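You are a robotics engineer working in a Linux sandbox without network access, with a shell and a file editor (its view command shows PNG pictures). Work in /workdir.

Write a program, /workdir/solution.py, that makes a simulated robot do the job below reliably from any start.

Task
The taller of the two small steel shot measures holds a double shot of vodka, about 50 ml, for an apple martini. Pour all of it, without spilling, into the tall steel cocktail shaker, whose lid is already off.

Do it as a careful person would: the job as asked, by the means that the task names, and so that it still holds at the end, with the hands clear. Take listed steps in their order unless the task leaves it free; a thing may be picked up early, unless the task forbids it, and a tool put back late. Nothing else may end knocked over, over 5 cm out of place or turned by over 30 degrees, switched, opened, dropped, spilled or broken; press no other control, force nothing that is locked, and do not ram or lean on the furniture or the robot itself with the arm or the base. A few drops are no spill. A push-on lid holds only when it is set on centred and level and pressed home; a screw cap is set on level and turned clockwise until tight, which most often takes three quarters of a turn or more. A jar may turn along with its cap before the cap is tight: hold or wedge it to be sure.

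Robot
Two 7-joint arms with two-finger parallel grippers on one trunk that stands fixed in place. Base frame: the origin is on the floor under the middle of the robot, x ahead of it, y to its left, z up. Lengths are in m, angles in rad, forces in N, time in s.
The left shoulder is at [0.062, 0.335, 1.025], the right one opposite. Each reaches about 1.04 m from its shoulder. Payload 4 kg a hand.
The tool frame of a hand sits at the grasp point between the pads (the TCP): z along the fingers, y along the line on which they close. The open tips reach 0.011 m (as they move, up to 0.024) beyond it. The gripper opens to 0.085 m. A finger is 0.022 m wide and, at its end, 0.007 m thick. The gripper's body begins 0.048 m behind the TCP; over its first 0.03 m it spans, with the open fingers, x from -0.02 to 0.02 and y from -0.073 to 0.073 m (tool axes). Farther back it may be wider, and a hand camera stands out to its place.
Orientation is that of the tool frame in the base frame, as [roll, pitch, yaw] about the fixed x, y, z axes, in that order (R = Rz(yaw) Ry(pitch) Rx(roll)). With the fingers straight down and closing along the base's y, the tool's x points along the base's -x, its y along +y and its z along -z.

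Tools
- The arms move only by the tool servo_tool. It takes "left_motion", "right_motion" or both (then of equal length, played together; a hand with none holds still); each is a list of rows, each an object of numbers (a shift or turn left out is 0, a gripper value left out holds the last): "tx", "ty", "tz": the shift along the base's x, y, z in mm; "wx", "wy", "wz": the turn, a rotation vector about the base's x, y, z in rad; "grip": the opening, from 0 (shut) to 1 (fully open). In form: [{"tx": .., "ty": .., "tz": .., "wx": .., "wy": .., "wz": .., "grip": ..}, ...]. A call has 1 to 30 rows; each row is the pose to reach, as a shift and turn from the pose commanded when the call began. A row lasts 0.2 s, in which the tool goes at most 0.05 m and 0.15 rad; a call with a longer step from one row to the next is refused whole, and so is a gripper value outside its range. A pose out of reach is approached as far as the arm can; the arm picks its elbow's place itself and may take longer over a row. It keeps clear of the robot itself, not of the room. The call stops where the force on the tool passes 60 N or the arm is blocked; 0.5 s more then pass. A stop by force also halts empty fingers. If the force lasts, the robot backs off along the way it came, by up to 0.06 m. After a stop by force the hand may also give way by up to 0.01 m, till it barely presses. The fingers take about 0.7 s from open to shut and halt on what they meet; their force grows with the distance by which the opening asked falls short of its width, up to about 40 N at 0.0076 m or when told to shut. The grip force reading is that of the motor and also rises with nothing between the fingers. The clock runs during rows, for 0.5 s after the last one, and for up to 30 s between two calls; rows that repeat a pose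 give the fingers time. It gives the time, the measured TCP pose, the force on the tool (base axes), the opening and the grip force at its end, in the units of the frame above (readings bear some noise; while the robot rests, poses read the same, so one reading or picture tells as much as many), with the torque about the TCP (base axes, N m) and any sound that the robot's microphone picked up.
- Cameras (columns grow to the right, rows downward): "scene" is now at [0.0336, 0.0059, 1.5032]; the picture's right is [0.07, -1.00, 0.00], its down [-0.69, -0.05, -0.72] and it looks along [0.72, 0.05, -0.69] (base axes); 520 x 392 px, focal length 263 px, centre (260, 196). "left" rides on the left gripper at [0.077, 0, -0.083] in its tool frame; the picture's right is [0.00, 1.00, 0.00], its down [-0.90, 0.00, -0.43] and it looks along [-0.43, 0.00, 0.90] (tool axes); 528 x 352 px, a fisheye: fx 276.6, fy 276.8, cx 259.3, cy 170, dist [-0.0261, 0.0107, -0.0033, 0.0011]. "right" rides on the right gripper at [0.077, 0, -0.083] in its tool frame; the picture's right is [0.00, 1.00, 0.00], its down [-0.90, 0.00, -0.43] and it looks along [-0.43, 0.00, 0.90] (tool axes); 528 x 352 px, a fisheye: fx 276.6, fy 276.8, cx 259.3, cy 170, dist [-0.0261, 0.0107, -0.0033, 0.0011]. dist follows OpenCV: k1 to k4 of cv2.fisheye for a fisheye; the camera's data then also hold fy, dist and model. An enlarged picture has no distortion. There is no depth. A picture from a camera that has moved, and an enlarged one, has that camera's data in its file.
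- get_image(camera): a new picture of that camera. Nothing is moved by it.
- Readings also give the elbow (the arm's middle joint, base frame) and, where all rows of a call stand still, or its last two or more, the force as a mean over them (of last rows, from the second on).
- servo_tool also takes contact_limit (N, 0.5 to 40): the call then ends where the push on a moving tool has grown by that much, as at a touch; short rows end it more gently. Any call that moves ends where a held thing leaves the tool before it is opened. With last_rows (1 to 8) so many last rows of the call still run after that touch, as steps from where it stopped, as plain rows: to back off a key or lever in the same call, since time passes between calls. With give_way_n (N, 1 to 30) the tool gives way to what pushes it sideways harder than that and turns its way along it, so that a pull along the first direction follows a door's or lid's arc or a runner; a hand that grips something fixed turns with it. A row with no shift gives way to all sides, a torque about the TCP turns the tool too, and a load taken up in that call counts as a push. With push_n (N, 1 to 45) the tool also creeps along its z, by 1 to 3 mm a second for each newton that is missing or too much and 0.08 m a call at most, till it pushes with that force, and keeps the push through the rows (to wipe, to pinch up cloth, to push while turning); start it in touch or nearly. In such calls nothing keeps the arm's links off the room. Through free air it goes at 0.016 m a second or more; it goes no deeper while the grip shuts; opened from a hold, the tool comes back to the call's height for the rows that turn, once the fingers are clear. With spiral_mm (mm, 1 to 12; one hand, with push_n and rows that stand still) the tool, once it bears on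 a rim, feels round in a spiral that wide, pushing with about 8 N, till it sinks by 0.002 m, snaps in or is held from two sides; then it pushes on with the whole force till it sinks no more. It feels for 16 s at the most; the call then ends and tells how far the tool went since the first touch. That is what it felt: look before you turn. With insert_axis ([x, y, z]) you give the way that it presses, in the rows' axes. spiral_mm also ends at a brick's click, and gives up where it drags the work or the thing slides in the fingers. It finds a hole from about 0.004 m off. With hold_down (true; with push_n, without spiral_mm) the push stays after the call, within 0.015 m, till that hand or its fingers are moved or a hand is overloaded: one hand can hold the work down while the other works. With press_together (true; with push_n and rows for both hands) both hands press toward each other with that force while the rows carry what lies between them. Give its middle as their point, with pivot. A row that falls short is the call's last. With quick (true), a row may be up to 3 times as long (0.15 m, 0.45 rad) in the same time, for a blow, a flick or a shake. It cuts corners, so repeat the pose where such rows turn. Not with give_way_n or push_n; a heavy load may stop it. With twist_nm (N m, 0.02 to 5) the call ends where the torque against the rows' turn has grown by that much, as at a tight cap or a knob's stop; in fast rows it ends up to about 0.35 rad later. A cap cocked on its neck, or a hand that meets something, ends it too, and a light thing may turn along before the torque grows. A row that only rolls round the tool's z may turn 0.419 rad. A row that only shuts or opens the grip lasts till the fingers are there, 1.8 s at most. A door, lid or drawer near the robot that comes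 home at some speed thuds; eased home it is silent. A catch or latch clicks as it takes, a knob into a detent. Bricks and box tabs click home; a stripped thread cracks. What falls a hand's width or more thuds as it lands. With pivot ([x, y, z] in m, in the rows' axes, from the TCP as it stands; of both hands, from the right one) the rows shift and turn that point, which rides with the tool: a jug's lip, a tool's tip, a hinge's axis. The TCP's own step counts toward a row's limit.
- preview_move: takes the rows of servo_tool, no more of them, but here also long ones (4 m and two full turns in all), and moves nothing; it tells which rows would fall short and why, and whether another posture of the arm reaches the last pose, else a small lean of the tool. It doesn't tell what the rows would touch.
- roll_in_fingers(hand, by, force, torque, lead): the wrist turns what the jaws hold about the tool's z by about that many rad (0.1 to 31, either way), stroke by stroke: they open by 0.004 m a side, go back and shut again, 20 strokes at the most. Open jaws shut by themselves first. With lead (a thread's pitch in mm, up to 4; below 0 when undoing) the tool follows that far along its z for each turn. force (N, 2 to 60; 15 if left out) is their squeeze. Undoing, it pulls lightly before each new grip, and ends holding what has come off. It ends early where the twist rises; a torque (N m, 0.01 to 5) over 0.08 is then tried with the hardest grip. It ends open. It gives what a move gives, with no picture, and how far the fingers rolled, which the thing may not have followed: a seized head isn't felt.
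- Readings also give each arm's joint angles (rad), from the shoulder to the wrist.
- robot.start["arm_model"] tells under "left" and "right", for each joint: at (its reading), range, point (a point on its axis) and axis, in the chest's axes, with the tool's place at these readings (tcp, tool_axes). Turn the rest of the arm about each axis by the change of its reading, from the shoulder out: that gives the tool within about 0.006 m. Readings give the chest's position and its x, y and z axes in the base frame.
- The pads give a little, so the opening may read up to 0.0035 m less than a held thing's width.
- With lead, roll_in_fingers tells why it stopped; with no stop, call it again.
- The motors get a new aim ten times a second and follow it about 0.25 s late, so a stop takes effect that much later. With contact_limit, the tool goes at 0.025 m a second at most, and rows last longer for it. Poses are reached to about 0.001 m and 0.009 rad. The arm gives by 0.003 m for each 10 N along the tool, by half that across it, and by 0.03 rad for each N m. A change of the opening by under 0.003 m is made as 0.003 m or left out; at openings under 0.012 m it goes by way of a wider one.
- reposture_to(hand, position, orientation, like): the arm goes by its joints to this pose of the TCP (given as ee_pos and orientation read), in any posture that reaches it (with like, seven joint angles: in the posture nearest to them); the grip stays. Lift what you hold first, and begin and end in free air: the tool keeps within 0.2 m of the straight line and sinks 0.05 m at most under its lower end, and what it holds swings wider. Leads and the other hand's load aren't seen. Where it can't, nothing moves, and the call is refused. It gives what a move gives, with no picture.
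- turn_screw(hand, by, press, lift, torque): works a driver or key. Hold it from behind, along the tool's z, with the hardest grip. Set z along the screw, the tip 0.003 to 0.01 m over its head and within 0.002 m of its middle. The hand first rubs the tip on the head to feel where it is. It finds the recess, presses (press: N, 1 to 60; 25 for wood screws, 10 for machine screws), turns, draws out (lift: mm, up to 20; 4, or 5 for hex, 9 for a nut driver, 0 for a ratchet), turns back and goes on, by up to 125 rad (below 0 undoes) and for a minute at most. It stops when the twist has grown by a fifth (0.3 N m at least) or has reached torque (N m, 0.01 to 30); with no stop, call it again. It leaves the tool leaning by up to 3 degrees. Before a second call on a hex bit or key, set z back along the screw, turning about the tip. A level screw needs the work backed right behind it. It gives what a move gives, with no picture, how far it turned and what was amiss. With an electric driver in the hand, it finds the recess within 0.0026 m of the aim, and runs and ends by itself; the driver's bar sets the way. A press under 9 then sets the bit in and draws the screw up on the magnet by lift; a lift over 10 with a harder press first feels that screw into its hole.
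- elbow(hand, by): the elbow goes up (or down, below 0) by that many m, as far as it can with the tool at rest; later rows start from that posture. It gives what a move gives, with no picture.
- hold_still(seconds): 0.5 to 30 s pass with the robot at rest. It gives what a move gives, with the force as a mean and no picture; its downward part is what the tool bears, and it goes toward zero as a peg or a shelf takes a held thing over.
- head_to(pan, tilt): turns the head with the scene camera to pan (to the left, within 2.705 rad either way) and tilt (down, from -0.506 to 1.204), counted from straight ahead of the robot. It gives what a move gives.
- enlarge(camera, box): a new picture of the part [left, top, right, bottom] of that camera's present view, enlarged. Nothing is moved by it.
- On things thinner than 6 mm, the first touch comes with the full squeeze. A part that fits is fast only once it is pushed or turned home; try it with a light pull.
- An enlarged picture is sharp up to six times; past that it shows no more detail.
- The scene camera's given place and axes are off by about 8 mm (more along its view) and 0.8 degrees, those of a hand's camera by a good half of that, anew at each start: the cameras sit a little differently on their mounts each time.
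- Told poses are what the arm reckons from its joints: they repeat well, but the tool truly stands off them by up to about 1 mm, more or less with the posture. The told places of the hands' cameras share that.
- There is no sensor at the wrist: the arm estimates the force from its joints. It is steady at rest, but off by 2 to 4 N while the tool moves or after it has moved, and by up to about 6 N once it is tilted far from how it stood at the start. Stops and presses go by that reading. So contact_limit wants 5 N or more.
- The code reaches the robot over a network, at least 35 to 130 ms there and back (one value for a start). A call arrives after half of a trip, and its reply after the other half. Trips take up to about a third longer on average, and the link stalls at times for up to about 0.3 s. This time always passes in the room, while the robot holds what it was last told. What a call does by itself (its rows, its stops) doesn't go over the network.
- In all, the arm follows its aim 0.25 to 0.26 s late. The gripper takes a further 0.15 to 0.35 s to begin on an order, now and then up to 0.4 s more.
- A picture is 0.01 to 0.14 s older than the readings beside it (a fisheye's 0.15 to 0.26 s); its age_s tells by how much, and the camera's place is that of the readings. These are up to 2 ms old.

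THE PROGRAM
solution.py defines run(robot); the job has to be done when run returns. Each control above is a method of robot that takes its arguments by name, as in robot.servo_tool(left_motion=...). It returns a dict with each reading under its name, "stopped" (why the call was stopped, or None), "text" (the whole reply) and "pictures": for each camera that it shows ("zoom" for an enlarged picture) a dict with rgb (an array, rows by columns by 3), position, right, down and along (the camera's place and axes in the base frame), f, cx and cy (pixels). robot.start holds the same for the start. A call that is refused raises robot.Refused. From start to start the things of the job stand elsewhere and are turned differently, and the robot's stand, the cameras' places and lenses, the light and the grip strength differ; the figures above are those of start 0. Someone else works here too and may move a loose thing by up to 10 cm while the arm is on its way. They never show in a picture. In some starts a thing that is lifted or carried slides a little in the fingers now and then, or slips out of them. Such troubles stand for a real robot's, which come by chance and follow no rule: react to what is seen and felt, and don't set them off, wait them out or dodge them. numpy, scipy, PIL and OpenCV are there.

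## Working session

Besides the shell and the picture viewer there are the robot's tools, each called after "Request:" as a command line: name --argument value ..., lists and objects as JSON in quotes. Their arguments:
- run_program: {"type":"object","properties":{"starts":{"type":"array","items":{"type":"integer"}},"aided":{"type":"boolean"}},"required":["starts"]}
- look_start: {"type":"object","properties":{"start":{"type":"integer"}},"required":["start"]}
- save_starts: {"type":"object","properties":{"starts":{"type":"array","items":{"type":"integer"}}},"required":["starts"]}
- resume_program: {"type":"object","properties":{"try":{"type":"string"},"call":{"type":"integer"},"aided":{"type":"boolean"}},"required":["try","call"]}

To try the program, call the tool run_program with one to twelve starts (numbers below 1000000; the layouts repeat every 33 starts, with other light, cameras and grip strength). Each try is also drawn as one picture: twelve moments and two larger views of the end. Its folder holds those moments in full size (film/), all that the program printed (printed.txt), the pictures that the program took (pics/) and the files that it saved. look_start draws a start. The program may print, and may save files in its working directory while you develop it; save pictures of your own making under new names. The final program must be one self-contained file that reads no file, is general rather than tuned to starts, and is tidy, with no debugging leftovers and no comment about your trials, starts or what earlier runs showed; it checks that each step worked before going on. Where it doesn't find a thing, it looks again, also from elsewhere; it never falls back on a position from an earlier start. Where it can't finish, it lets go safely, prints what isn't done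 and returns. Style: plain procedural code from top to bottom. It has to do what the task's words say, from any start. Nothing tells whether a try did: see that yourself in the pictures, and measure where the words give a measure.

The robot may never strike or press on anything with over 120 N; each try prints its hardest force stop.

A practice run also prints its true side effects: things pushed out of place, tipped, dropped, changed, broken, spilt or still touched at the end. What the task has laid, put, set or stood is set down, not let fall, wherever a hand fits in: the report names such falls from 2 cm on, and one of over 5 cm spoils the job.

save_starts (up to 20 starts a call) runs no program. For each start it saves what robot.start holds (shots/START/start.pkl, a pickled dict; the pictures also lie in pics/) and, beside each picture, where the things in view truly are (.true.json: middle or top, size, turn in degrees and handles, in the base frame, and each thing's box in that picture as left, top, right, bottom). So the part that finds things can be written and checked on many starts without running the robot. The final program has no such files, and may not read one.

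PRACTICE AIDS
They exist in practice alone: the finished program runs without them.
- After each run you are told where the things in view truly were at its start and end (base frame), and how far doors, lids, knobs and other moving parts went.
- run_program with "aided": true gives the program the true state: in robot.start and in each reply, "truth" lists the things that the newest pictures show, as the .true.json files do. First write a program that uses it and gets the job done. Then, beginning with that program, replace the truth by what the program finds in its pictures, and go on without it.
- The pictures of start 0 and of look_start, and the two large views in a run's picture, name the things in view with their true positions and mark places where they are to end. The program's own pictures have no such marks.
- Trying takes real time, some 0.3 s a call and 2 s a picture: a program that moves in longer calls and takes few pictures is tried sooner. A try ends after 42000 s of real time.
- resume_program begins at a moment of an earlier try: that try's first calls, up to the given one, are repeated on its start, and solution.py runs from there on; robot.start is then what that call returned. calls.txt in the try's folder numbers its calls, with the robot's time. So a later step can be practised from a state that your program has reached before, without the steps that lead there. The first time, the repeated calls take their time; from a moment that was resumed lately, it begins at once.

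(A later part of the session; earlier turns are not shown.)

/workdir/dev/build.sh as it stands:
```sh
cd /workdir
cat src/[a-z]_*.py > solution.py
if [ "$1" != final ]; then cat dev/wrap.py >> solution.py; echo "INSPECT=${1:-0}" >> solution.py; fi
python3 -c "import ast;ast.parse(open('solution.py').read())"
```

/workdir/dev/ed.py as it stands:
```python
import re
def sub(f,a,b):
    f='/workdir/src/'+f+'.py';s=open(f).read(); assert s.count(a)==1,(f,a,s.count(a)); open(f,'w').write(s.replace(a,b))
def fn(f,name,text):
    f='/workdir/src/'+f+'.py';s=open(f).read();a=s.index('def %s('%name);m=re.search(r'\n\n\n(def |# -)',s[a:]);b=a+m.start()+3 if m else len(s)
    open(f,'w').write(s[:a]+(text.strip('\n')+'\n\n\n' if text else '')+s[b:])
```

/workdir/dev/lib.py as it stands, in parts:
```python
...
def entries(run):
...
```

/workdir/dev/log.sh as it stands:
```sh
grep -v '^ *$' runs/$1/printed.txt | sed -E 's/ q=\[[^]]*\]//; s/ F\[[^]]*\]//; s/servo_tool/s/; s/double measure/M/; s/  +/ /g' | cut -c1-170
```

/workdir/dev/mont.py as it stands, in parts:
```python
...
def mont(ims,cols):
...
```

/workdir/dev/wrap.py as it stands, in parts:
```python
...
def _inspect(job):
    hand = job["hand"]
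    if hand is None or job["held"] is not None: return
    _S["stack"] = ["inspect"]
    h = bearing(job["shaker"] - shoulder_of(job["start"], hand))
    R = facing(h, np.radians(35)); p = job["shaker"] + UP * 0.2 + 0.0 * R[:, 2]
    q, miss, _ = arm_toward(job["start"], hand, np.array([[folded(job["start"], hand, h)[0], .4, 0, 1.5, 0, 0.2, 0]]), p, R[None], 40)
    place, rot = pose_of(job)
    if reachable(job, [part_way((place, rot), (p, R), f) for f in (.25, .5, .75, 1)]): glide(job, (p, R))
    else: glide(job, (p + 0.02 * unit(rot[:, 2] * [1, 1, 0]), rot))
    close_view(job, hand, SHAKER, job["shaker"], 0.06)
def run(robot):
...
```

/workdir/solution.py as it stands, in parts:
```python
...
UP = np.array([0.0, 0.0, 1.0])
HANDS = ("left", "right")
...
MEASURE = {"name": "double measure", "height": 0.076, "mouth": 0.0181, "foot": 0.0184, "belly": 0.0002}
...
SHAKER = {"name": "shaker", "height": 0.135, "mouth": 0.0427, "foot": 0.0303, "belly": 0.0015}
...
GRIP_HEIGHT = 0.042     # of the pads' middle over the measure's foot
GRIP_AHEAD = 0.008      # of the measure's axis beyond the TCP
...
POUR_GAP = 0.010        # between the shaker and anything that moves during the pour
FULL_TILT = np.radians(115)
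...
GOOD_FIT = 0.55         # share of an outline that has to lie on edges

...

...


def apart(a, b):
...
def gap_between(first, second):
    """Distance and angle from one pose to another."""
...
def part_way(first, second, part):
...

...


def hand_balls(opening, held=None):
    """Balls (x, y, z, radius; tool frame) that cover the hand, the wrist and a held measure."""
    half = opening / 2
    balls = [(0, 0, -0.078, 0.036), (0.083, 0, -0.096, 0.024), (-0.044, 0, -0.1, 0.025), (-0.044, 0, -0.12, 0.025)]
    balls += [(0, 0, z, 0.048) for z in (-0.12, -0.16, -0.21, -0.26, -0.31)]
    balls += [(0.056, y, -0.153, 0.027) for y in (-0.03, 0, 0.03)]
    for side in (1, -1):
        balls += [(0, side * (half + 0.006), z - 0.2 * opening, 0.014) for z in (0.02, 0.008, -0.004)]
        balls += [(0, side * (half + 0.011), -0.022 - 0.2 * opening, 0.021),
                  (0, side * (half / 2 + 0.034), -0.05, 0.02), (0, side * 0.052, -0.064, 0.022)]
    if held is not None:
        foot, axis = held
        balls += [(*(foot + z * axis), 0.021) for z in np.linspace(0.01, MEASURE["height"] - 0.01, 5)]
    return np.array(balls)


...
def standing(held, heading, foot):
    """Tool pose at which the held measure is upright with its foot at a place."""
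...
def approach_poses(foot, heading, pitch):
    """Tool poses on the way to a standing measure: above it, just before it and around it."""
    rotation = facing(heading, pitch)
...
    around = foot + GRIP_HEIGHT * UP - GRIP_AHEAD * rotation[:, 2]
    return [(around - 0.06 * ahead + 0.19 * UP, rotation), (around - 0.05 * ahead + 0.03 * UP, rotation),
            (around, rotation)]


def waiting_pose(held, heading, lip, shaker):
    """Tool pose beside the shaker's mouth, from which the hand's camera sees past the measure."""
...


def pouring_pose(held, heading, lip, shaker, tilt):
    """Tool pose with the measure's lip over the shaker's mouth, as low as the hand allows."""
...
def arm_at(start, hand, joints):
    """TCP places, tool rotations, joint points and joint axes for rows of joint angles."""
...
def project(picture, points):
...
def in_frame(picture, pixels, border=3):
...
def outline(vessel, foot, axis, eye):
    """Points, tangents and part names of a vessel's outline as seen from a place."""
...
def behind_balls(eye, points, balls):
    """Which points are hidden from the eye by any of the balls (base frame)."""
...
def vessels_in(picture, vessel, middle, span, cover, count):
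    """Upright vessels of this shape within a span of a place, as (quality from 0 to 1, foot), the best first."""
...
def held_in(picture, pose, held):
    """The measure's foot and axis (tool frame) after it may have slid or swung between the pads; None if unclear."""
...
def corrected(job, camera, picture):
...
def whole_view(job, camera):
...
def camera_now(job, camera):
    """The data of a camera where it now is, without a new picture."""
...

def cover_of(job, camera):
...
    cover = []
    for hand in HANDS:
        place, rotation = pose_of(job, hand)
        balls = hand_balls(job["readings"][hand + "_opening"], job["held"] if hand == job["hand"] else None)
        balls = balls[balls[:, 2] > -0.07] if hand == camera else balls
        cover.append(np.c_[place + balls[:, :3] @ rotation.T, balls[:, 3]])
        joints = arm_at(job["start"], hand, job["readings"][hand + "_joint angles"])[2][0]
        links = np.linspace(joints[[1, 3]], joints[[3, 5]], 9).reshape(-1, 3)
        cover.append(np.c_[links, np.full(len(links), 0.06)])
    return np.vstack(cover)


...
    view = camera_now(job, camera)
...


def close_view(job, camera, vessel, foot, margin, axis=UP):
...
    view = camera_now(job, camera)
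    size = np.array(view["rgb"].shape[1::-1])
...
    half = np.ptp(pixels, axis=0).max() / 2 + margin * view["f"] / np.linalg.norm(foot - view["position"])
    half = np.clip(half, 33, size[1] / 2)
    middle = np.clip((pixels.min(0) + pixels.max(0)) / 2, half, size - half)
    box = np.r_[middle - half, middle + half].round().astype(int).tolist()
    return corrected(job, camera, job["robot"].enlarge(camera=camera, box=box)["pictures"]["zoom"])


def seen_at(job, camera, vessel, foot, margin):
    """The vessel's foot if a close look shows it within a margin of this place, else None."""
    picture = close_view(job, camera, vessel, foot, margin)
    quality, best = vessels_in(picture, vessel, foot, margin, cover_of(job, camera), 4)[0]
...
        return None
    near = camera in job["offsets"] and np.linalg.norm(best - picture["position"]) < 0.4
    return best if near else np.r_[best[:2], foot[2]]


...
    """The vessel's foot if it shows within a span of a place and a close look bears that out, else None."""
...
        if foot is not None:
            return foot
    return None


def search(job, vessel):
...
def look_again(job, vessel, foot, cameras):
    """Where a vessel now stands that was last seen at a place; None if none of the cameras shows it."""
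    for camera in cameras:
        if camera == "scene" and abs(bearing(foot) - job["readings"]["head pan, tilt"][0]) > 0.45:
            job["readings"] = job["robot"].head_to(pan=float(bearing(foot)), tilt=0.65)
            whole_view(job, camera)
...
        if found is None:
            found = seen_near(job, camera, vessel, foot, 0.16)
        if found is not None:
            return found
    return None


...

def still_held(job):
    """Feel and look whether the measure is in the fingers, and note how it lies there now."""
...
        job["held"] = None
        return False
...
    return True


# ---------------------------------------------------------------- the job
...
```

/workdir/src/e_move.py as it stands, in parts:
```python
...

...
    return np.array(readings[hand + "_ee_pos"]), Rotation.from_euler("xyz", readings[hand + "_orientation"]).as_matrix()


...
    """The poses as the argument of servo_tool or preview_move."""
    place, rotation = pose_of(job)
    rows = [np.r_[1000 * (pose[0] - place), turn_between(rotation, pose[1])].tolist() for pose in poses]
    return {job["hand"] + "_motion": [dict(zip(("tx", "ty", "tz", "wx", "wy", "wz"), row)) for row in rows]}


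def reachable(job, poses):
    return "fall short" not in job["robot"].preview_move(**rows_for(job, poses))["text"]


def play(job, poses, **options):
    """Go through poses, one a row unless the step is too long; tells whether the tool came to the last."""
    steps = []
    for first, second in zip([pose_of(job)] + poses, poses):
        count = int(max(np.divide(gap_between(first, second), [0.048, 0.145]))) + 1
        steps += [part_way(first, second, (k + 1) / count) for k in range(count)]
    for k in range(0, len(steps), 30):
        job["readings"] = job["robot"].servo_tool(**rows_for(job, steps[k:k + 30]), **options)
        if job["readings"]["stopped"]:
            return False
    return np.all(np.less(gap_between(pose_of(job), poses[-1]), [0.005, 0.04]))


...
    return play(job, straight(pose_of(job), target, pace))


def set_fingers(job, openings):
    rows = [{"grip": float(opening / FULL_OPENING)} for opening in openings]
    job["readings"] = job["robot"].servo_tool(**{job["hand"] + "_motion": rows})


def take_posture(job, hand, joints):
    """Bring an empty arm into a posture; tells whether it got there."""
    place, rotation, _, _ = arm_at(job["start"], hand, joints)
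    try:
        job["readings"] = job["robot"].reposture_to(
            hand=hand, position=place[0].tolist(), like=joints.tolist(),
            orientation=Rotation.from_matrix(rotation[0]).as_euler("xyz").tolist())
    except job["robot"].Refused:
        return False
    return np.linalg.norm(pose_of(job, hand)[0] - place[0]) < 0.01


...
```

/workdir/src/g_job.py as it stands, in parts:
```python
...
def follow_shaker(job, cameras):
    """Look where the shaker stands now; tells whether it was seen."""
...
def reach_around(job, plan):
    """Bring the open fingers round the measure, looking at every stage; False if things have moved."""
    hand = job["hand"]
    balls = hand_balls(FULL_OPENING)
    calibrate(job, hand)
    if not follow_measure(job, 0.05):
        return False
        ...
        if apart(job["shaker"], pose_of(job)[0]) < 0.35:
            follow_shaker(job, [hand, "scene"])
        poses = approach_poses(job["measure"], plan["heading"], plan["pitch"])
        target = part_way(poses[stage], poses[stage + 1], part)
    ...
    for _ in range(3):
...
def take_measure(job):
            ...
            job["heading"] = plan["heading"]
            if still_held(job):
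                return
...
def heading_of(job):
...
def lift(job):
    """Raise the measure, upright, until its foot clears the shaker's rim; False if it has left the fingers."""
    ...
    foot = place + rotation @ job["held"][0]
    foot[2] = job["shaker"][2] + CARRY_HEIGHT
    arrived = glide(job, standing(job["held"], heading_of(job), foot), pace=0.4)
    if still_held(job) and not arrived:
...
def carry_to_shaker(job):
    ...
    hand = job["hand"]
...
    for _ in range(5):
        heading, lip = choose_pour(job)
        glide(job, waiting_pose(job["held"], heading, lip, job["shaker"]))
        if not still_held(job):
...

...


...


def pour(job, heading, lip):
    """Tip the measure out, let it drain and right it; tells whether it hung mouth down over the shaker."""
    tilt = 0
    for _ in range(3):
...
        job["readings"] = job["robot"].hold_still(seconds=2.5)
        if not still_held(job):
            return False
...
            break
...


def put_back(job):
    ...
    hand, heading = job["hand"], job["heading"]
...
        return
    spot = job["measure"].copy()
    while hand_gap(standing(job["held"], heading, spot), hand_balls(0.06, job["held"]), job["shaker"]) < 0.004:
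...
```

```bash
cd /workdir && python3 - <<'E'
exec(open('/workdir/dev/ed.py').read())
fn('b_geom','waiting_pose','''
def waiting_pose(held, heading, lip, shaker):
    """Tool pose beside the shaker's mouth, from which the hand's camera sees past the measure."""
    return standing(held, heading, shaker - 0.1 * toward(heading + np.sign(lip) * np.pi / 4) + CARRY_HEIGHT * UP)
''')
fn('b_geom','wrapped','''
def toward(heading):
    return np.array([np.cos(heading), np.sin(heading), 0])
''')
sub('b_geom','ahead = np.array([np.cos(heading), np.sin(heading), 0])','ahead = toward(heading)')
sub('a_head',"CARRY_GAP = 0.022       # between the carried measure's foot and the shaker's rim","CARRY_HEIGHT = 0.157    # of the carried measure's foot over the worktop, which clears the shaker")
sub('c_plan','(SHAKER["height"] + CARRY_GAP)','CARRY_HEIGHT')
fn('b_geom','eased','')
sub('b_geom','''def hand_balls(''','''def straight(first, second, pace=0.3):
    """Poses, one a row, from rest at one pose to rest at another, speeding up by at most pace (m/s^2)."""
    length, angle = gap_between(first, second)
    gain, top = pace * 0.2 ** 2, 0.046
    for count in itertools.count(1):
        steps = np.minimum(gain * np.minimum(np.arange(count) + 0.6, np.arange(count)[::-1] + 0.6), top)
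        if steps.sum() >= max(length, 0.4 * angle):
            return [part_way(first, second, part) for part in steps.cumsum() / steps.sum()]


def hand_balls(''')
fn('e_move','glide','''
def glide(job, target, pace=0.3):
    """Take the working hand straight to a pose; tells whether it got there."""
    return play(job, straight(pose_of(job, job["hand"]), target, pace))
''')
s=open('/workdir/src/e_move.py').read()
s=s.replace('def rows_for(job, hand, poses):','def rows_for(job, poses):').replace('''or preview_move."""
    place, rotation = pose_of(job, hand)''','''or preview_move."""
    place, rotation = pose_of(job, job["hand"])''').replace('return {hand + "_motion": [dict','return {job["hand"] + "_motion": [dict')
s=s.replace('reachable(job, hand,','reachable(job,').replace('rows_for(job, hand,','rows_for(job,').replace('def play(job, hand,','def play(job,').replace('zip([pose_of(job, hand)]','zip([pose_of(job, job["hand"])]').replace('gap_between(pose_of(job, hand), poses','gap_between(pose_of(job, job["hand"]), poses')
s=s.replace('def set_fingers(job, hand,','def set_fingers(job,').replace('**{hand + "_motion": rows}','**{job["hand"] + "_motion": rows}')
s=s.replace('pose_of(job, job["hand"])','pose_of(job)').replace('''def pose_of(job, hand):
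    readings = job["readings"]''','''def pose_of(job, hand=None):
    """The measured pose of a hand, by default the working one."""
    readings, hand = job["readings"], hand or job["hand"]''')
open('/workdir/src/e_move.py','w').write(s)
for f in ('/workdir/src/g_job.py','/workdir/dev/wrap.py'):
    s=open(f).read()
    for n in ('glide','play','reachable','set_fingers'):
        s=s.replace(n+'(job, hand, ',n+'(job, ').replace(n+'(job, job["hand"], ',n+'(job, ')
    s=s.replace('pose_of(job, job["hand"])','pose_of(job)').replace('pose_of(job, hand)','pose_of(job)').replace('(SHAKER["height"] + CARRY_GAP)','CARRY_HEIGHT').replace('SHAKER["height"] + CARRY_GAP','CARRY_HEIGHT')
    open(f,'w').write(s)

fn('f_look','cover_of','')
fn('f_look','close_view','''
def cover_of(job, camera):
    """Balls (base frame) on the parts of the arms that may hide something from a camera."""
    cover = []
    for hand in HANDS:
        place, rotation = pose_of(job, hand)
        balls = hand_balls(job["readings"][hand + "_opening"], job["held"] if hand == job["hand"] else None)
        balls = balls[balls[:, 2] > -0.07] if hand == camera else balls
        cover.append(np.c_[place + balls[:, :3] @ rotation.T, balls[:, 3]])
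        joints = arm_at(job["start"], hand, job["readings"][hand + "_joint angles"])[2][0]
        links = np.linspace(joints[[1, 3]], joints[[3, 5]], 9).reshape(-1, 3)
        cover.append(np.c_[links, np.full(len(links), 0.06)])
    return np.vstack(cover)


def in_sight(job, camera, vessel, foot):
    """Whether enough of the mouth of a vessel at this place would show to a camera."""
    view = camera_now(job, camera)
    points, _, parts = outline(vessel, foot, UP, view["position"])
    shown = in_frame(view, project(view, points)) & ~behind_balls(view["position"], points, cover_of(job, camera))
    return shown[parts == "mouth"].mean() > 0.35


def close_view(job, camera, vessel, foot, margin, axis=UP):
    """An enlarged picture of a vessel's place and a margin round it."""
    view = camera_now(job, camera)
    size = np.array(view["rgb"].shape[1::-1])
    pixels = np.clip(project(view, outline(vessel, foot, axis, view["position"])[0]), 0, size)
    half = np.ptp(pixels, axis=0).max() / 2 + margin * view["f"] / np.linalg.norm(foot - view["position"])
    half = np.clip(half, 33, size[1] / 2)
    middle = np.clip((pixels.min(0) + pixels.max(0)) / 2, half, size - half)
    box = np.r_[middle - half, middle + half].round().astype(int).tolist()
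    return corrected(job, camera, job["robot"].enlarge(camera=camera, box=box)["pictures"]["zoom"])
''')
sub('f_look','cover_of(job, camera), 4) if picture else []\n    if not found or found[0][0] < GOOD_FIT:\n        return None\n    best = found[0][1]\n','cover_of(job, camera), 4)[0]\n    if quality < GOOD_FIT:\n        return None\n')
sub('f_look','    found = vessels_in(picture, vessel, foot, margin,','    quality, best = vessels_in(picture, vessel, foot, margin,')
fn('f_look','seen_near','''
def seen_near(job, camera, vessel, middle, span):
    """The vessel's foot if it shows within a span of a place and a close look bears that out, else None."""
    for quality, foot in vessels_in(whole_view(job, camera), vessel, middle, span, cover_of(job, camera), 20)[:3]:
        foot = seen_at(job, camera, vessel, np.r_[foot[:2], middle[2]], 0.02) if quality > 0.42 else None
        if foot is not None:
            return foot
    return None
''')
sub('f_look','''        found = seen_at(job, camera, vessel, foot, 0.035)
''','''        found = seen_at(job, camera, vessel, foot, 0.035) if in_sight(job, camera, vessel, foot) else None
''')
fn('f_look','still_held','''
def still_held(job):
    """Feel and look whether the measure is in the fingers, and note how it lies there now."""
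    if job["held"] is None or abs(job["readings"][job["hand"] + "_opening"] - 2 * MEASURE["foot"]) > 0.008:
        job["held"] = None
        return False
    pose, (foot, axis) = pose_of(job), job["held"]
    picture = close_view(job, job["hand"], MEASURE, pose[0] + pose[1] @ foot, 0.02, pose[1] @ axis)
    new_foot, new_axis = held_in(picture, pose, job["held"]) or job["held"]
    shift = new_foot - foot + GRIP_HEIGHT * (new_axis - axis)
    if np.linalg.norm(new_axis - axis) > 0.035:
        job["held"] = new_foot, new_axis
    elif np.linalg.norm(shift) > 0.0035:
        job["held"] = foot + shift, axis
    return True
''')
sub('g_job','standing(job["held"], heading_of(job), foot))','standing(job["held"], heading_of(job), foot), pace=0.4)')
sub('g_job','''    follow_shaker(job, [hand, "scene"])
    for _ in range(5):''','''    follow_shaker(job, [camera for camera in (hand, "scene") if in_sight(job, camera, SHAKER, job["shaker"])])
    for _ in range(5):''')
fn('g_job','tilt_to','''
def tilt_of(job):
    return np.arccos(np.clip((pose_of(job)[1] @ job["held"][1])[2], -1, 1))


def tilt_through(job, heading, lip, first, last):
    """Bring the measure over the shaker and take it from one tilt to another, in one movement."""
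    tilts = np.linspace(first, last, int(abs(last - first) / TILT_STEP) + 2)
    poses = [pouring_pose(job["held"], heading, lip, job["shaker"], tilt) for tilt in tilts]
    return play(job, straight(pose_of(job), poses[0]) + poses[1:])
''')
fn('g_job','pour','''
def pour(job, heading, lip):
    """Tip the measure out, let it drain and right it; tells whether it hung mouth down over the shaker."""
    tilt = 0
    for _ in range(3):
        tilt_through(job, heading, lip, tilt, FULL_TILT)
        job["readings"] = job["robot"].hold_still(seconds=2.5)
        if not still_held(job):
            return False
        tilt = tilt_of(job)
        if tilt > EMPTY_TILT:
            break
    tilt_through(job, heading, lip, tilt, 0)
    return tilt > EMPTY_TILT
''')
sub('a_head','FULL_TILT = np.radians(115)\n','FULL_TILT = np.radians(115)\nEMPTY_TILT = np.radians(105)\nTILT_STEP = np.radians(6)\n')
sub('g_job','''    if not lift(job):
        return
    spot''','''    if not (still_held(job) and lift(job)):
        return
    spot''')
E
sed -i 's/^_trace("held_in".*/_trace("still_held", lambda a, r: r and "c %s tilt %.1f" % (((a[0]["held"][0] + .038 * a[0]["held"][1]) * 1000).round(1), np.degrees(tilt_of(a[0]))))/' dev/wrap.py
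bash dev/build.sh 0; python3 -m pyflakes solution.py 2>&1 | head; grep -n "eased\|CARRY_GAP\|wrapped" solution.py
```

```text
python3.13: No module named pyflakes
```

Request:
run_program --starts '[0,1,2,3,4,5]' --aided true

```text
start 0: the program ran to its end; ended at 93 s after 49 calls; force stops 0; side effects: none; picture: runs/018_start0/film.png
truly, at the start (base frame, m): double shot measure middle [0.608, 0.225, 0.958], turned -130.0 degrees; cocktail shaker middle [0.79, -0.087, 0.988], turned -127.0 degrees
truly, at the end (base frame, m): double shot measure middle [0.608, 0.226, 0.958], turned -129.0 degrees; cocktail shaker middle [0.79, -0.087, 0.988], turned -127.0 degrees; measuring teaspoon middle [0.646, 0.343, 0.923], turned -36.0 degrees; measuring tablespoon middle [0.711, 0.395, 0.925], turned -41.0 degrees; bar spoon middle [0.849, 0.198, 0.932], turned -50.0 degrees; measuring jug middle [0.564, 0.525, 0.974], turned -33.0 degrees; lemon half middle [0.288, 0.751, 0.932], turned 95.0 degrees; single shot measure middle [0.785, 0.467, 0.933], turned -55.0 degrees; side plate middle [0.322, 0.76, 0.93], turned -45.0 degrees; lemon half middle [0.346, 0.736, 0.932], turned -45.0 degrees; lemon half middle [0.331, 0.793, 0.932], turned 25.0 degrees

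start 1: the program ran to its end; ended at 95 s after 53 calls; force stops 0; side effects: none; picture: runs/018_start1/film.png
truly, at the start (base frame, m): double shot measure middle [0.553, -0.353, 0.958], turned -78.0 degrees; cocktail shaker middle [0.509, -0.541, 0.988], turned -87.0 degrees; lemon half middle [0.685, 0.277, 0.932], turned 50.0 degrees; side plate middle [0.715, 0.26, 0.93], turned -90.0 degrees; lemon half middle [0.715, 0.226, 0.932], turned -90.0 degrees; lemon half middle [0.745, 0.277, 0.932], turned -20.0 degrees
truly, at the end (base frame, m): double shot measure middle [0.552, -0.353, 0.958], turned -79.0 degrees; cocktail shaker middle [0.509, -0.541, 0.988], turned -87.0 degrees; measuring teaspoon middle [0.649, -0.265, 0.923], turned -81.0 degrees; measuring tablespoon middle [0.732, -0.274, 0.925], turned -86.0 degrees; bar spoon middle [0.69, -0.511, 0.932], turned -95.0 degrees; measuring jug middle [0.72, -0.077, 0.974], turned -78.0 degrees; single shot measure middle [0.835, -0.275, 0.933], turned -100.0 degrees

start 2: the program ran to its end; ended at 95 s after 56 calls; force stops 0; side effects: none; picture: runs/018_start2/film.png
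truly, at the start (base frame, m): double shot measure middle [0.819, 0.11, 0.958], turned -156.0 degrees; cocktail shaker middle [0.904, -0.113, 0.988], turned 122.0 degrees
truly, at the end (base frame, m): double shot measure middle [0.819, 0.109, 0.958], turned -155.0 degrees; cocktail shaker middle [0.904, -0.113, 0.988], turned 122.0 degrees; bar spoon middle [0.884, 0.233, 0.932], turned -50.0 degrees; measuring teaspoon middle [0.682, 0.378, 0.923], turned -36.0 degrees; shaker lid middle [1.103, 0.24, 0.948], turned -45.0 degrees; measuring tablespoon middle [0.747, 0.43, 0.925], turned -41.0 degrees; lemon half middle [0.324, 0.787, 0.932], turned 95.0 degrees; ice tongs middle [1.148, -0.075, 0.931], turned -42.0 degrees; side plate middle [0.357, 0.795, 0.93], turned -45.0 degrees; cocktail strainer middle [1.154, 0.11, 0.927], turned -37.0 degrees; lemon half middle [0.381, 0.771, 0.932], turned -45.0 degrees; lemon half middle [0.366, 0.829, 0.932], turned 25.0 degrees

start 3: the program ran to its end; ended at 90 s after 56 calls; force stops 0; side effects: none; picture: runs/018_start3/film.png
truly, at the start (base frame, m): double shot measure middle [0.569, 0.077, 0.958], turned 24.0 degrees; cocktail shaker middle [0.813, 0.034, 0.988], turned 19.0 degrees
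truly, at the end (base frame, m): double shot measure middle [0.612, 0.112, 0.958], turned 4.0 degrees; cocktail shaker middle [0.813, 0.034, 0.988], turned 19.0 degrees; measuring teaspoon middle [0.646, 0.343, 0.923], turned -36.0 degrees; lemon half middle [0.288, 0.751, 0.932], turned 95.0 degrees; bar spoon middle [0.849, 0.198, 0.932], turned -50.0 degrees; side plate middle [0.322, 0.76, 0.93], turned -45.0 degrees; lemon half middle [0.346, 0.736, 0.932], turned -45.0 degrees; lemon half middle [0.331, 0.793, 0.932], turned 25.0 degrees; measuring tablespoon middle [0.711, 0.395, 0.925], turned -41.0 degrees

start 4: the program ran to its end; ended at 148 s after 105 calls; force stops 0; side effects: double measure tipped; picture: runs/018_start4/film.png
truly, at the start (base frame, m): double shot measure middle [0.601, 0.069, 0.958], turned 134.0 degrees; cocktail shaker middle [0.895, -0.122, 0.988], turned -110.0 degrees
truly, at the end (base frame, m): double shot measure middle [0.633, 0.001, 0.939], turned 81.0 degrees; cocktail shaker middle [0.895, -0.122, 0.988], turned -110.0 degrees; lemon half middle [0.324, 0.716, 0.932], turned 95.0 degrees; side plate middle [0.357, 0.725, 0.93], turned -45.0 degrees; lemon half middle [0.366, 0.758, 0.932], turned 25.0 degrees; lemon half middle [0.381, 0.7, 0.932], turned -45.0 degrees
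truly, parts that move: syrup pump slides from 0 (shut) to 20 (open) mm: -0 at the start, -0 to -0 on the way, -0 at the end

start 5: the program ran to its end; ended at 199 s after 128 calls; force stops 0; side effects: double measure tipped; picture: runs/018_start5/film.png
truly, at the start (base frame, m): double shot measure middle [0.486, -0.202, 0.958], turned -147.0 degrees; cocktail shaker middle [0.539, -0.639, 0.988], turned 68.0 degrees; lemon half middle [0.735, 0.327, 0.932], turned 50.0 degrees; side plate middle [0.765, 0.31, 0.93], turned -90.0 degrees; lemon half middle [0.765, 0.276, 0.932], turned -90.0 degrees
truly, at the end (base frame, m): double shot measure middle [-0.354, 0.256, 0.019], turned -97.0 degrees; cocktail shaker middle [0.539, -0.639, 0.988], turned 68.0 degrees
```

```bash
cd /workdir && for s in 4 5; do echo == $s; bash dev/log.sh 018_start$s | grep -v -e vessels_in | awk '/reach_around/{p=1} p' | grep -v 's\[1\]' | head -32; done; echo == 3;  bash dev/log.sh 018_start3 | grep -v vessels_in | sed -n 4,22p; grep -h -e Done -e 'Not done' -e 'real time' runs/018_start*/printed.txt
```

```text
== 4
reach_around True
 #22 s[3] t=47.0 right [0.5954, 0.0677, 0.9663] open 0.0473 cup [-5.9 1.4 8.1] tilt 0 
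still_held c [-4. 1.1 9. ] tilt 0.0
 #30 s[7] t=56.5 right [0.5944, 0.0676, 1.1225] open 0.0364 cup [-5.9 0.4 8.6] tilt 0 
still_held c [-4. 1.1 9. ] tilt 0.1
lift True
seen_at right shaker [ 0.8994 -0.1241 0.92 ] err [ 4.4 -2.1 0. ]
 #33 preview every row is in reach
choose_pour [-10. 55.]
 #34 s[11] t=60.4 right [0.812, -0.1791, 1.1221] open 0.0359 cup [-10.1 -0.8 7.8] tilt 2 
still_held c [-8.1 0.4 8. ] tilt 0.3
seen_at right shaker [ 0.8969 -0.1219 0.9182] err [ 1.9 0.1 -1.8]
 #37 s[26] t=66.8 right [0.9013, -0.1426, 1.1078] open 0.0359 cup [-10.5 0.3 11.8] tilt 110 
 #38 hold_still[0] t=69.8 right [0.9016, -0.1426, 1.1077] open 0.0359 cup [-10.6 0.2 11.5] tilt 110 
still_held c [-8.1 0.1 11.6] tilt 109.8
 #40 s[22] t=75.2 right [0.8867, -0.1252, 1.1265] open 0.0359 cup [-11. -0.2 12.2] tilt 1 
pour True
still_held c [-8.1 0.1 11.6] tilt 0.3
still_held c [-8.1 0.1 11.6] tilt 0.3
lift True
 #44 s[12] t=78.6 right [0.6617, 0.0232, 1.129] open 0.0047 cup [-142.3 9.8 71.1] tilt 141 stopped in row 9 (right hand): the held thing left the tool; the commanded pose
still_held False
put_back None
 MOVED double shot measure [0.66, 0.012, 0.97] [0.633, 0.001, 0.939] at call 45
 #45 s[3] t=79.7 right [0.6614, 0.0233, 1.1617] open 0.0000 cup [-211.9 11.9 76.5] tilt 90 
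seen_at right M None
seen_at scene M None
seen_at scene M None
seen_at scene M None
 #53 reposture_to[0] t=88.1 right [0.3658, -0.1455, 1.241] open 0.0853 
 #54 reposture_to[0] t=94.5 right [0.0501, -0.6872, 1.2406] open 0.0853 
seen_at scene M None
== 5
reach_around True
 #41 s[3] t=77.5 right [0.4818, -0.208, 0.9692] open 0.0472 cup [-8. 1.6 10.6] tilt 0 
still_held c [-3.8 0.3 9.3] tilt 0.0
 #49 s[6] t=86.8 right [0.4819, -0.2084, 1.1226] open 0.0360 cup [-12.5 0.8 11.2] tilt 1 
still_held c [-7.5 -1.3 7.5] tilt 0.0
lift True
 #51 preview every row is in reach
choose_pour [27. 40.]
 #52 s[16] t=91.2 right [0.5054, -0.7395, 1.1235] open 0.0360 cup [-21. -0.2 10.9] tilt 3 
still_held c [-17.5 -1.6 9.1] tilt 3.0
seen_at right shaker [ 0.5393 -0.6364 0.9221] err [0.3 2.6 2.1]
 #55 s[30] t=98.3 right [0.5569, -0.6432, 1.1071] open 0.0360 cup [-26.2 0.2 11.4] tilt 97 
 #56 s[3] t=99.4 right [0.5514, -0.6389, 1.1059] open 0.0360 cup [-25.8 -0.2 12.4] tilt 111 
 #57 hold_still[0] t=102.5 right [0.5512, -0.6393, 1.1057] open 0.0360 cup [-25.2 -0.3 13. ] tilt 111 
still_held c [-18.1 -1.3 16. ] tilt 104.8
 #59 s[5] t=104.5 right [0.5474, -0.638, 1.1041] open 0.0360 cup [-24.7 0.3 12.1] tilt 121 
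 #60 hold_still[0] t=107.5 right [0.5475, -0.6379, 1.1042] open 0.0360 cup [-24.6 0.2 12. ] tilt 121 
still_held c [-18.1 -1.3 16. ] tilt 114.8
 #62 s[29] t=114.1 right [0.5356, -0.6445, 1.1429] open 0.0360 cup [-24.4 0.1 13.9] tilt 5 
pour True
still_held c [-17.7 -2.3 12.6] tilt 0.1
still_held c [-17.7 -2.3 12.6] tilt 0.3
lift True
 #66 s[14] t=117.7 right [0.5028, -0.3463, 1.1406] open 0.0000 cup [-28.7 84.2 263.6] tilt 144 stopped in row 9 (right hand): the held thing left the tool; the commanded 
still_held False
put_back None
 MOVED double shot measure [0.686, -0.237, 0.962] [0.588, 0.056, 0.939] at call 67
 #67 s[3] t=118.8 right [0.5025, -0.346, 1.1651] open 0.0000 
 MOVED double shot measure [0.588, 0.056, 0.939] [0.412, 0.422, 0.938] at call 68
 MOVED double shot measure [0.412, 0.422, 0.938] [0.409, 0.43, 0.938] at call 69
seen_at right M None
 MOVED double shot measure [0.409, 0.43, 0.938] [0.398, 0.453, 0.939] at call 70
== 3
seen_at scene M [0.563 0.0749 0.92 ] err [-6. -2.1 0. ]
seen_at scene shaker [0.8097 0.033 0.92 ] err [-3.3 -1. 0. ]
 #8 reposture_to[0] t=29.8 right [0.3301, -0.0961, 1.2405] open 0.0851 
 #9 reposture_to[0] t=36.7 right [0.5032, 0.0437, 1.1547] open 0.0851 cup [-159.7 0.7 136.5] tilt 0 
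 #10 preview every row is in reach
hover right cost 5.24 head 28 pitch 20
camera_offset [ 0.0021 0.0017 -0.0045]
seen_at right M [0.5712 0.0804 0.9202] err [2.2 3.4 0.2]
seen_at right shaker [0.8181 0.0378 0.92 ] err [5.1 3.8 0. ]
 #14 s[5] t=39.4 right [0.5151, 0.0516, 1.0827] open 0.0851 cup [-96.8 2.2 98.6] tilt 0 
seen_at right M [0.5713 0.0795 0.9197] err [ 2.3 2.5 -0.3]
seen_at right shaker [0.8179 0.0368 0.9202] err [4.9 2.8 0.2]
 #17 s[6] t=41.7 right [0.5202, 0.0524, 0.9947] open 0.0851 cup [-15.9 0.6 63.9] tilt 0 
seen_at right M [0.571 0.0787 0.9195] err [ 2. 1.7 -0.5]
seen_at right shaker [0.8138 0.0362 0.9199] err [ 0.8 2.2 -0.1]
 #20 s[5] t=43.7 right [0.5647, 0.0755, 0.9647] open 0.0851 cup [-4.8 0.6 6.5] tilt 0 
seen_at right M [0.5711 0.0781 0.9197] err [ 2.1 1.1 -0.3]
 #22 s[1] t=44.8 right [0.5644, 0.0743, 0.9638] open 0.0851 cup [-3.6 -0.2 7. ] tilt 0 
seen_at right M [0.5708 0.0786 0.9197] err [ 1.8 1.6 -0.3]
Done: the vodka is in the shaker and the measure stands again.
real time 346
Done: the vodka is in the shaker and the measure stands again.
real time 338
Done: the vodka is in the shaker and the measure stands again.
real time 330
Done: the vodka is in the shaker and the measure stands again.
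real time 334
Not done: the double measure is nowhere to be seen standing.
real time 421
Not done: the double measure is nowhere to be seen standing.
real time 501
```

View /workdir/runs/018_start4/film.png

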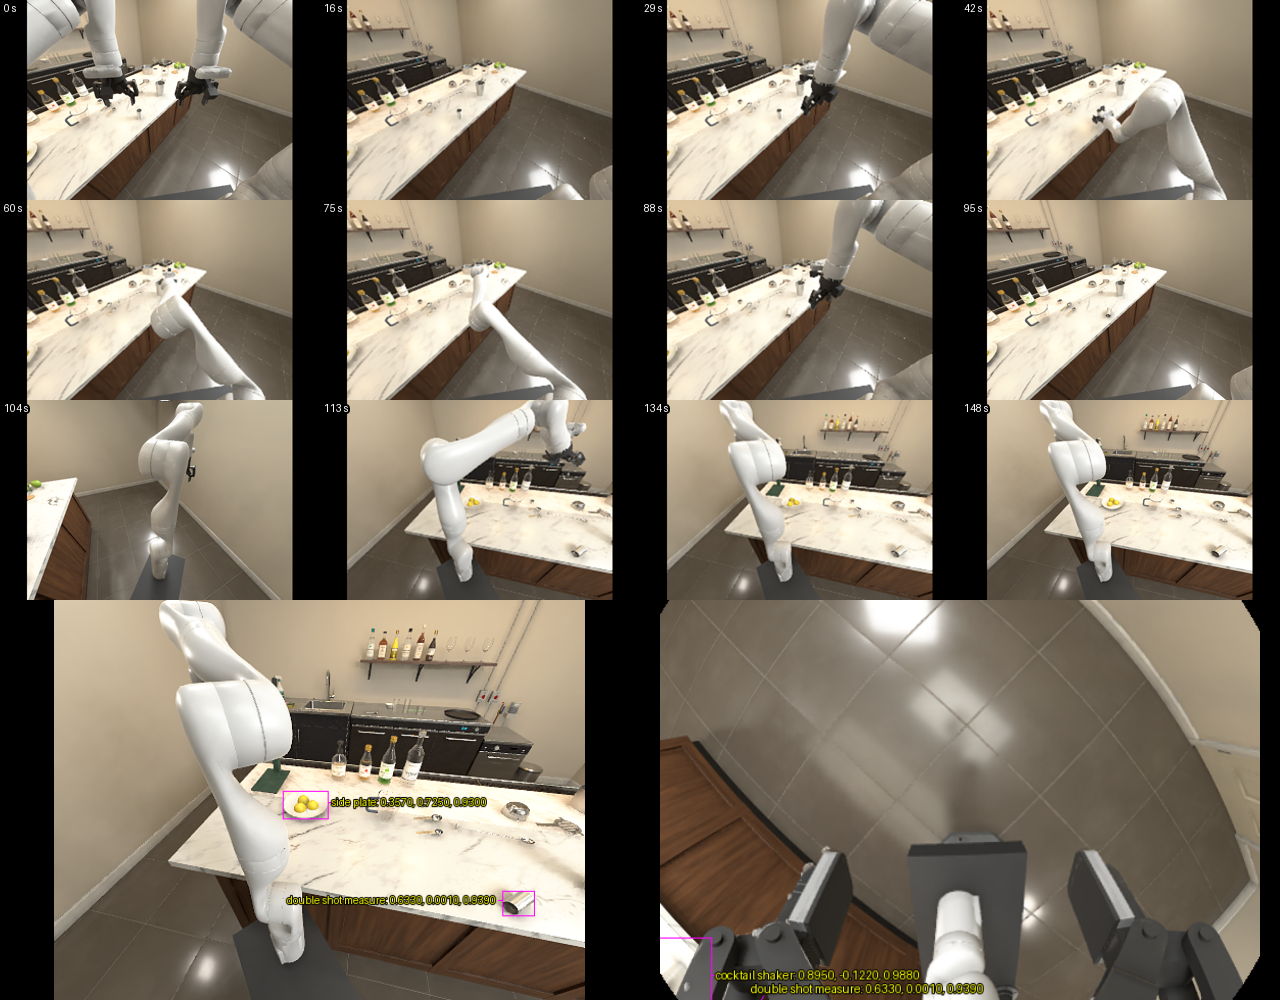

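```bash
cd /workdir && bash dev/log.sh 018_start5 | sed -n 4,62p | cut -c1-130; bash dev/log.sh 018_start5 | grep MOVED | cut -c27-; bash dev/log.sh 018_start3 | grep -v vessels_in | sed -n 23,40p;  python3 - <<'E'
exec(open('/workdir/dev/lib.py').read())
fs=[e['file'] for e in entries('018_start4') if 45<e['n']<52]
print(fs)
cv2.imwrite('dev/v.png',mont([cv2.imread(f) for f in fs[:6]],3))
E
```

```text
vessels_in #4 M [0.78, 0.72, 0.18]
seen_at scene M [ 0.4802 -0.1968 0.92 ] err [-5.8 5.2 0. ]
vessels_in #5 shaker [0.86, 0.47, 0.43]
vessels_in #6 shaker [0.45, 0.41, 0.14]
seen_at scene shaker None
vessels_in #7 shaker [0.32, 0.3, 0.27]
seen_at scene shaker None
vessels_in #8 shaker [0.2, 0.18, 0.16]
seen_at scene shaker None
 #9 head_to[0] t=20.9 left [0.0865, 0.6861, 1.2411] open 0.0852 
vessels_in #10 shaker [0.91, 0.44, 0.35]
vessels_in #11 shaker [0.47, 0.47, 0.06]
seen_at scene shaker None
vessels_in #12 shaker [0.27, 0.19, 0.16]
seen_at scene shaker None
 #13 head_to[0] t=23.9 left [0.0865, 0.6861, 1.2411] open 0.0852 
vessels_in #14 shaker [0.68, 0.46, 0.45]
vessels_in #15 shaker [0.3, 0.28, 0.19]
seen_at scene shaker None
vessels_in #16 shaker [0.3, 0.3, 0.25]
seen_at scene shaker None
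vessels_in #17 shaker [0.29, 0.28, 0.21]
seen_at scene shaker None
 #18 head_to[0] t=27.4 left [0.0865, 0.6861, 1.2411] open 0.0852 
vessels_in #19 shaker [0.31, 0.28, 0.26]
 #20 head_to[0] t=30.6 left [0.0864, 0.6861, 1.2411] open 0.0852 
vessels_in #21 shaker [0.57, 0.48, 0.46]
vessels_in #22 shaker [0.35, 0.34, 0.33]
seen_at scene shaker None
vessels_in #23 shaker [0.29, 0.24, 0.19]
seen_at scene shaker None
vessels_in #24 shaker [0.3, 0.27, 0.25]
seen_at scene shaker None
 #25 reposture_to[0] t=39.2 left [0.4504, -0.0682, 1.3754] open 0.0852 
vessels_in #26 shaker [0.84, 0.36, 0.34]
vessels_in #27 shaker [0.78, 0.78, 0.08]
seen_at left shaker [ 0.5388 -0.6404 0.92 ] err [-0.2 -1.4 0. ]
 #28 reposture_to[0] t=43.2 left [0.3108, 0.0757, 1.2409] open 0.0852 
 #29 reposture_to[0] t=49.0 left [0.0859, 0.6863, 1.2411] open 0.0852 
 #30 reposture_to[0] t=58.8 right [0.4116, -0.2662, 1.2408] open 0.0852 cup [ 29.1 -51.1 293.6] tilt 0 
 #31 reposture_to[0] t=68.7 right [0.4545, -0.2594, 1.1549] open 0.0852 cup [-162.9 6.9 128.3] tilt 0 
 #32 preview every row is in reach
hover right cost 5.04 head 68 pitch 20
camera_offset [ 0.0097 0.0039 -0.0008]
vessels_in #34 M [0.95, 0.54, 0.05]
seen_at right M [ 0.4852 -0.202 0.9227] err [-0.8 0. 2.7]
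 #35 s[5] t=71.3 right [0.461, -0.2599, 1.0857] open 0.0852 cup [-98.5 2. 102.9] tilt 0 
vessels_in #36 M [0.89, 0.88, 0.17]
seen_at right M [ 0.4831 -0.2017 0.9236] err [-2.9 0.3 3.6]
 #37 s[6] t=73.4 right [0.4617, -0.2555, 0.9977] open 0.0852 cup [-17.1 2.3 68.8] tilt 0 
vessels_in #38 M [0.93, 0.93, 0.14]
seen_at right M [ 0.4852 -0.2015 0.9243] err [-0.8 0.5 4.3]
 #39 s[5] t=75.2 right [0.4819, -0.2083, 0.9692] open 0.0852 cup [-8. 1.4 10.8] tilt 0 
vessels_in #40 M [0.95, 0.95, 0.24]
seen_at right M [ 0.4849 -0.2013 0.9244] err [-1.1 0.7 4.4]
reach_around True
 #41 s[3] t=77.5 right [0.4818, -0.208, 0.9692] open 0.0472 cup [-8. 1.6 10.6] tilt 0 
 #42 s[1] t=78.8 right [0.4818, -0.208, 0.9692] open 0.0432 cup [-8. 1.6 10.6] tilt 0 
 #43 s[1] t=80.2 right [0.4818, -0.208, 0.9692] open 0.0400 cup [-8. 1.6 10.6] tilt 0 
 [0.686, -0.237, 0.962] [0.588, 0.056, 0.939] at call 67
 [0.588, 0.056, 0.939] [0.412, 0.422, 0.938] at call 68
 [0.412, 0.422, 0.938] [0.409, 0.43, 0.938] at call 69
 [0.409, 0.43, 0.938] [0.398, 0.453, 0.939] at call 70
 [0.398, 0.453, 0.939] [-0.355, 0.254, 0.021] at call 71
 #24 s[1] t=45.8 right [0.5641, 0.0755, 0.9651] open 0.0851 cup [-5. 0.9 7.1] tilt 0 
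seen_at right M [0.5717 0.078 0.9196] err [ 2.7 1. -0.4]
 #26 s[1] t=46.8 right [0.5655, 0.0745, 0.964] open 0.0851 cup [-4.1 -0.6 6.1] tilt 0 
seen_at right M [0.5711 0.0782 0.9197] err [ 2.1 1.2 -0.3]
reach_around True
 #28 s[3] t=49.0 right [0.5654, 0.0746, 0.9643] open 0.0474 cup [-4.4 -0.5 6.2] tilt 0 
 #29 s[1] t=50.3 right [0.5654, 0.0746, 0.9643] open 0.0433 cup [-4.4 -0.5 6.2] tilt 0 
 #30 s[1] t=51.5 right [0.5654, 0.0746, 0.9643] open 0.0400 cup [-4.4 -0.5 6.2] tilt 0 
 #31 s[1] t=52.8 right [0.5654, 0.0746, 0.9643] open 0.0374 cup [-4.4 -0.5 6.2] tilt 0 
 #32 s[1] t=54.0 right [0.5653, 0.0746, 0.9643] open 0.0363 cup [-4.4 -0.4 6.3] tilt 0 
 #33 s[1] t=55.3 right [0.5653, 0.0746, 0.9643] open 0.0363 cup [-4.4 -0.4 6.3] tilt 0 
 #34 s[1] t=56.5 right [0.5653, 0.0745, 0.9643] open 0.0363 cup [-4.4 -0.5 6.3] tilt 0 
still_held c [-3.8 -0.6 8.7] tilt 0.0
 #36 s[7] t=58.7 right [0.5652, 0.0743, 1.1215] open 0.0363 cup [-4.5 -0.7 6.6] tilt 0 
still_held c [-3.8 -0.6 8.7] tilt 0.1
lift True
seen_at right shaker [0.8175 0.037 0.9195] err [ 4.5 3. -0.5]
 #39 preview every row is in reach
['runs/018_start4/pics/058_zoom.png', 'runs/018_start4/pics/059_right.png', 'runs/018_start4/pics/060_zoom.png', 'runs/018_start4/pics/061_scene.png', 'runs/018_start4/pics/062_zoom.png']
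```

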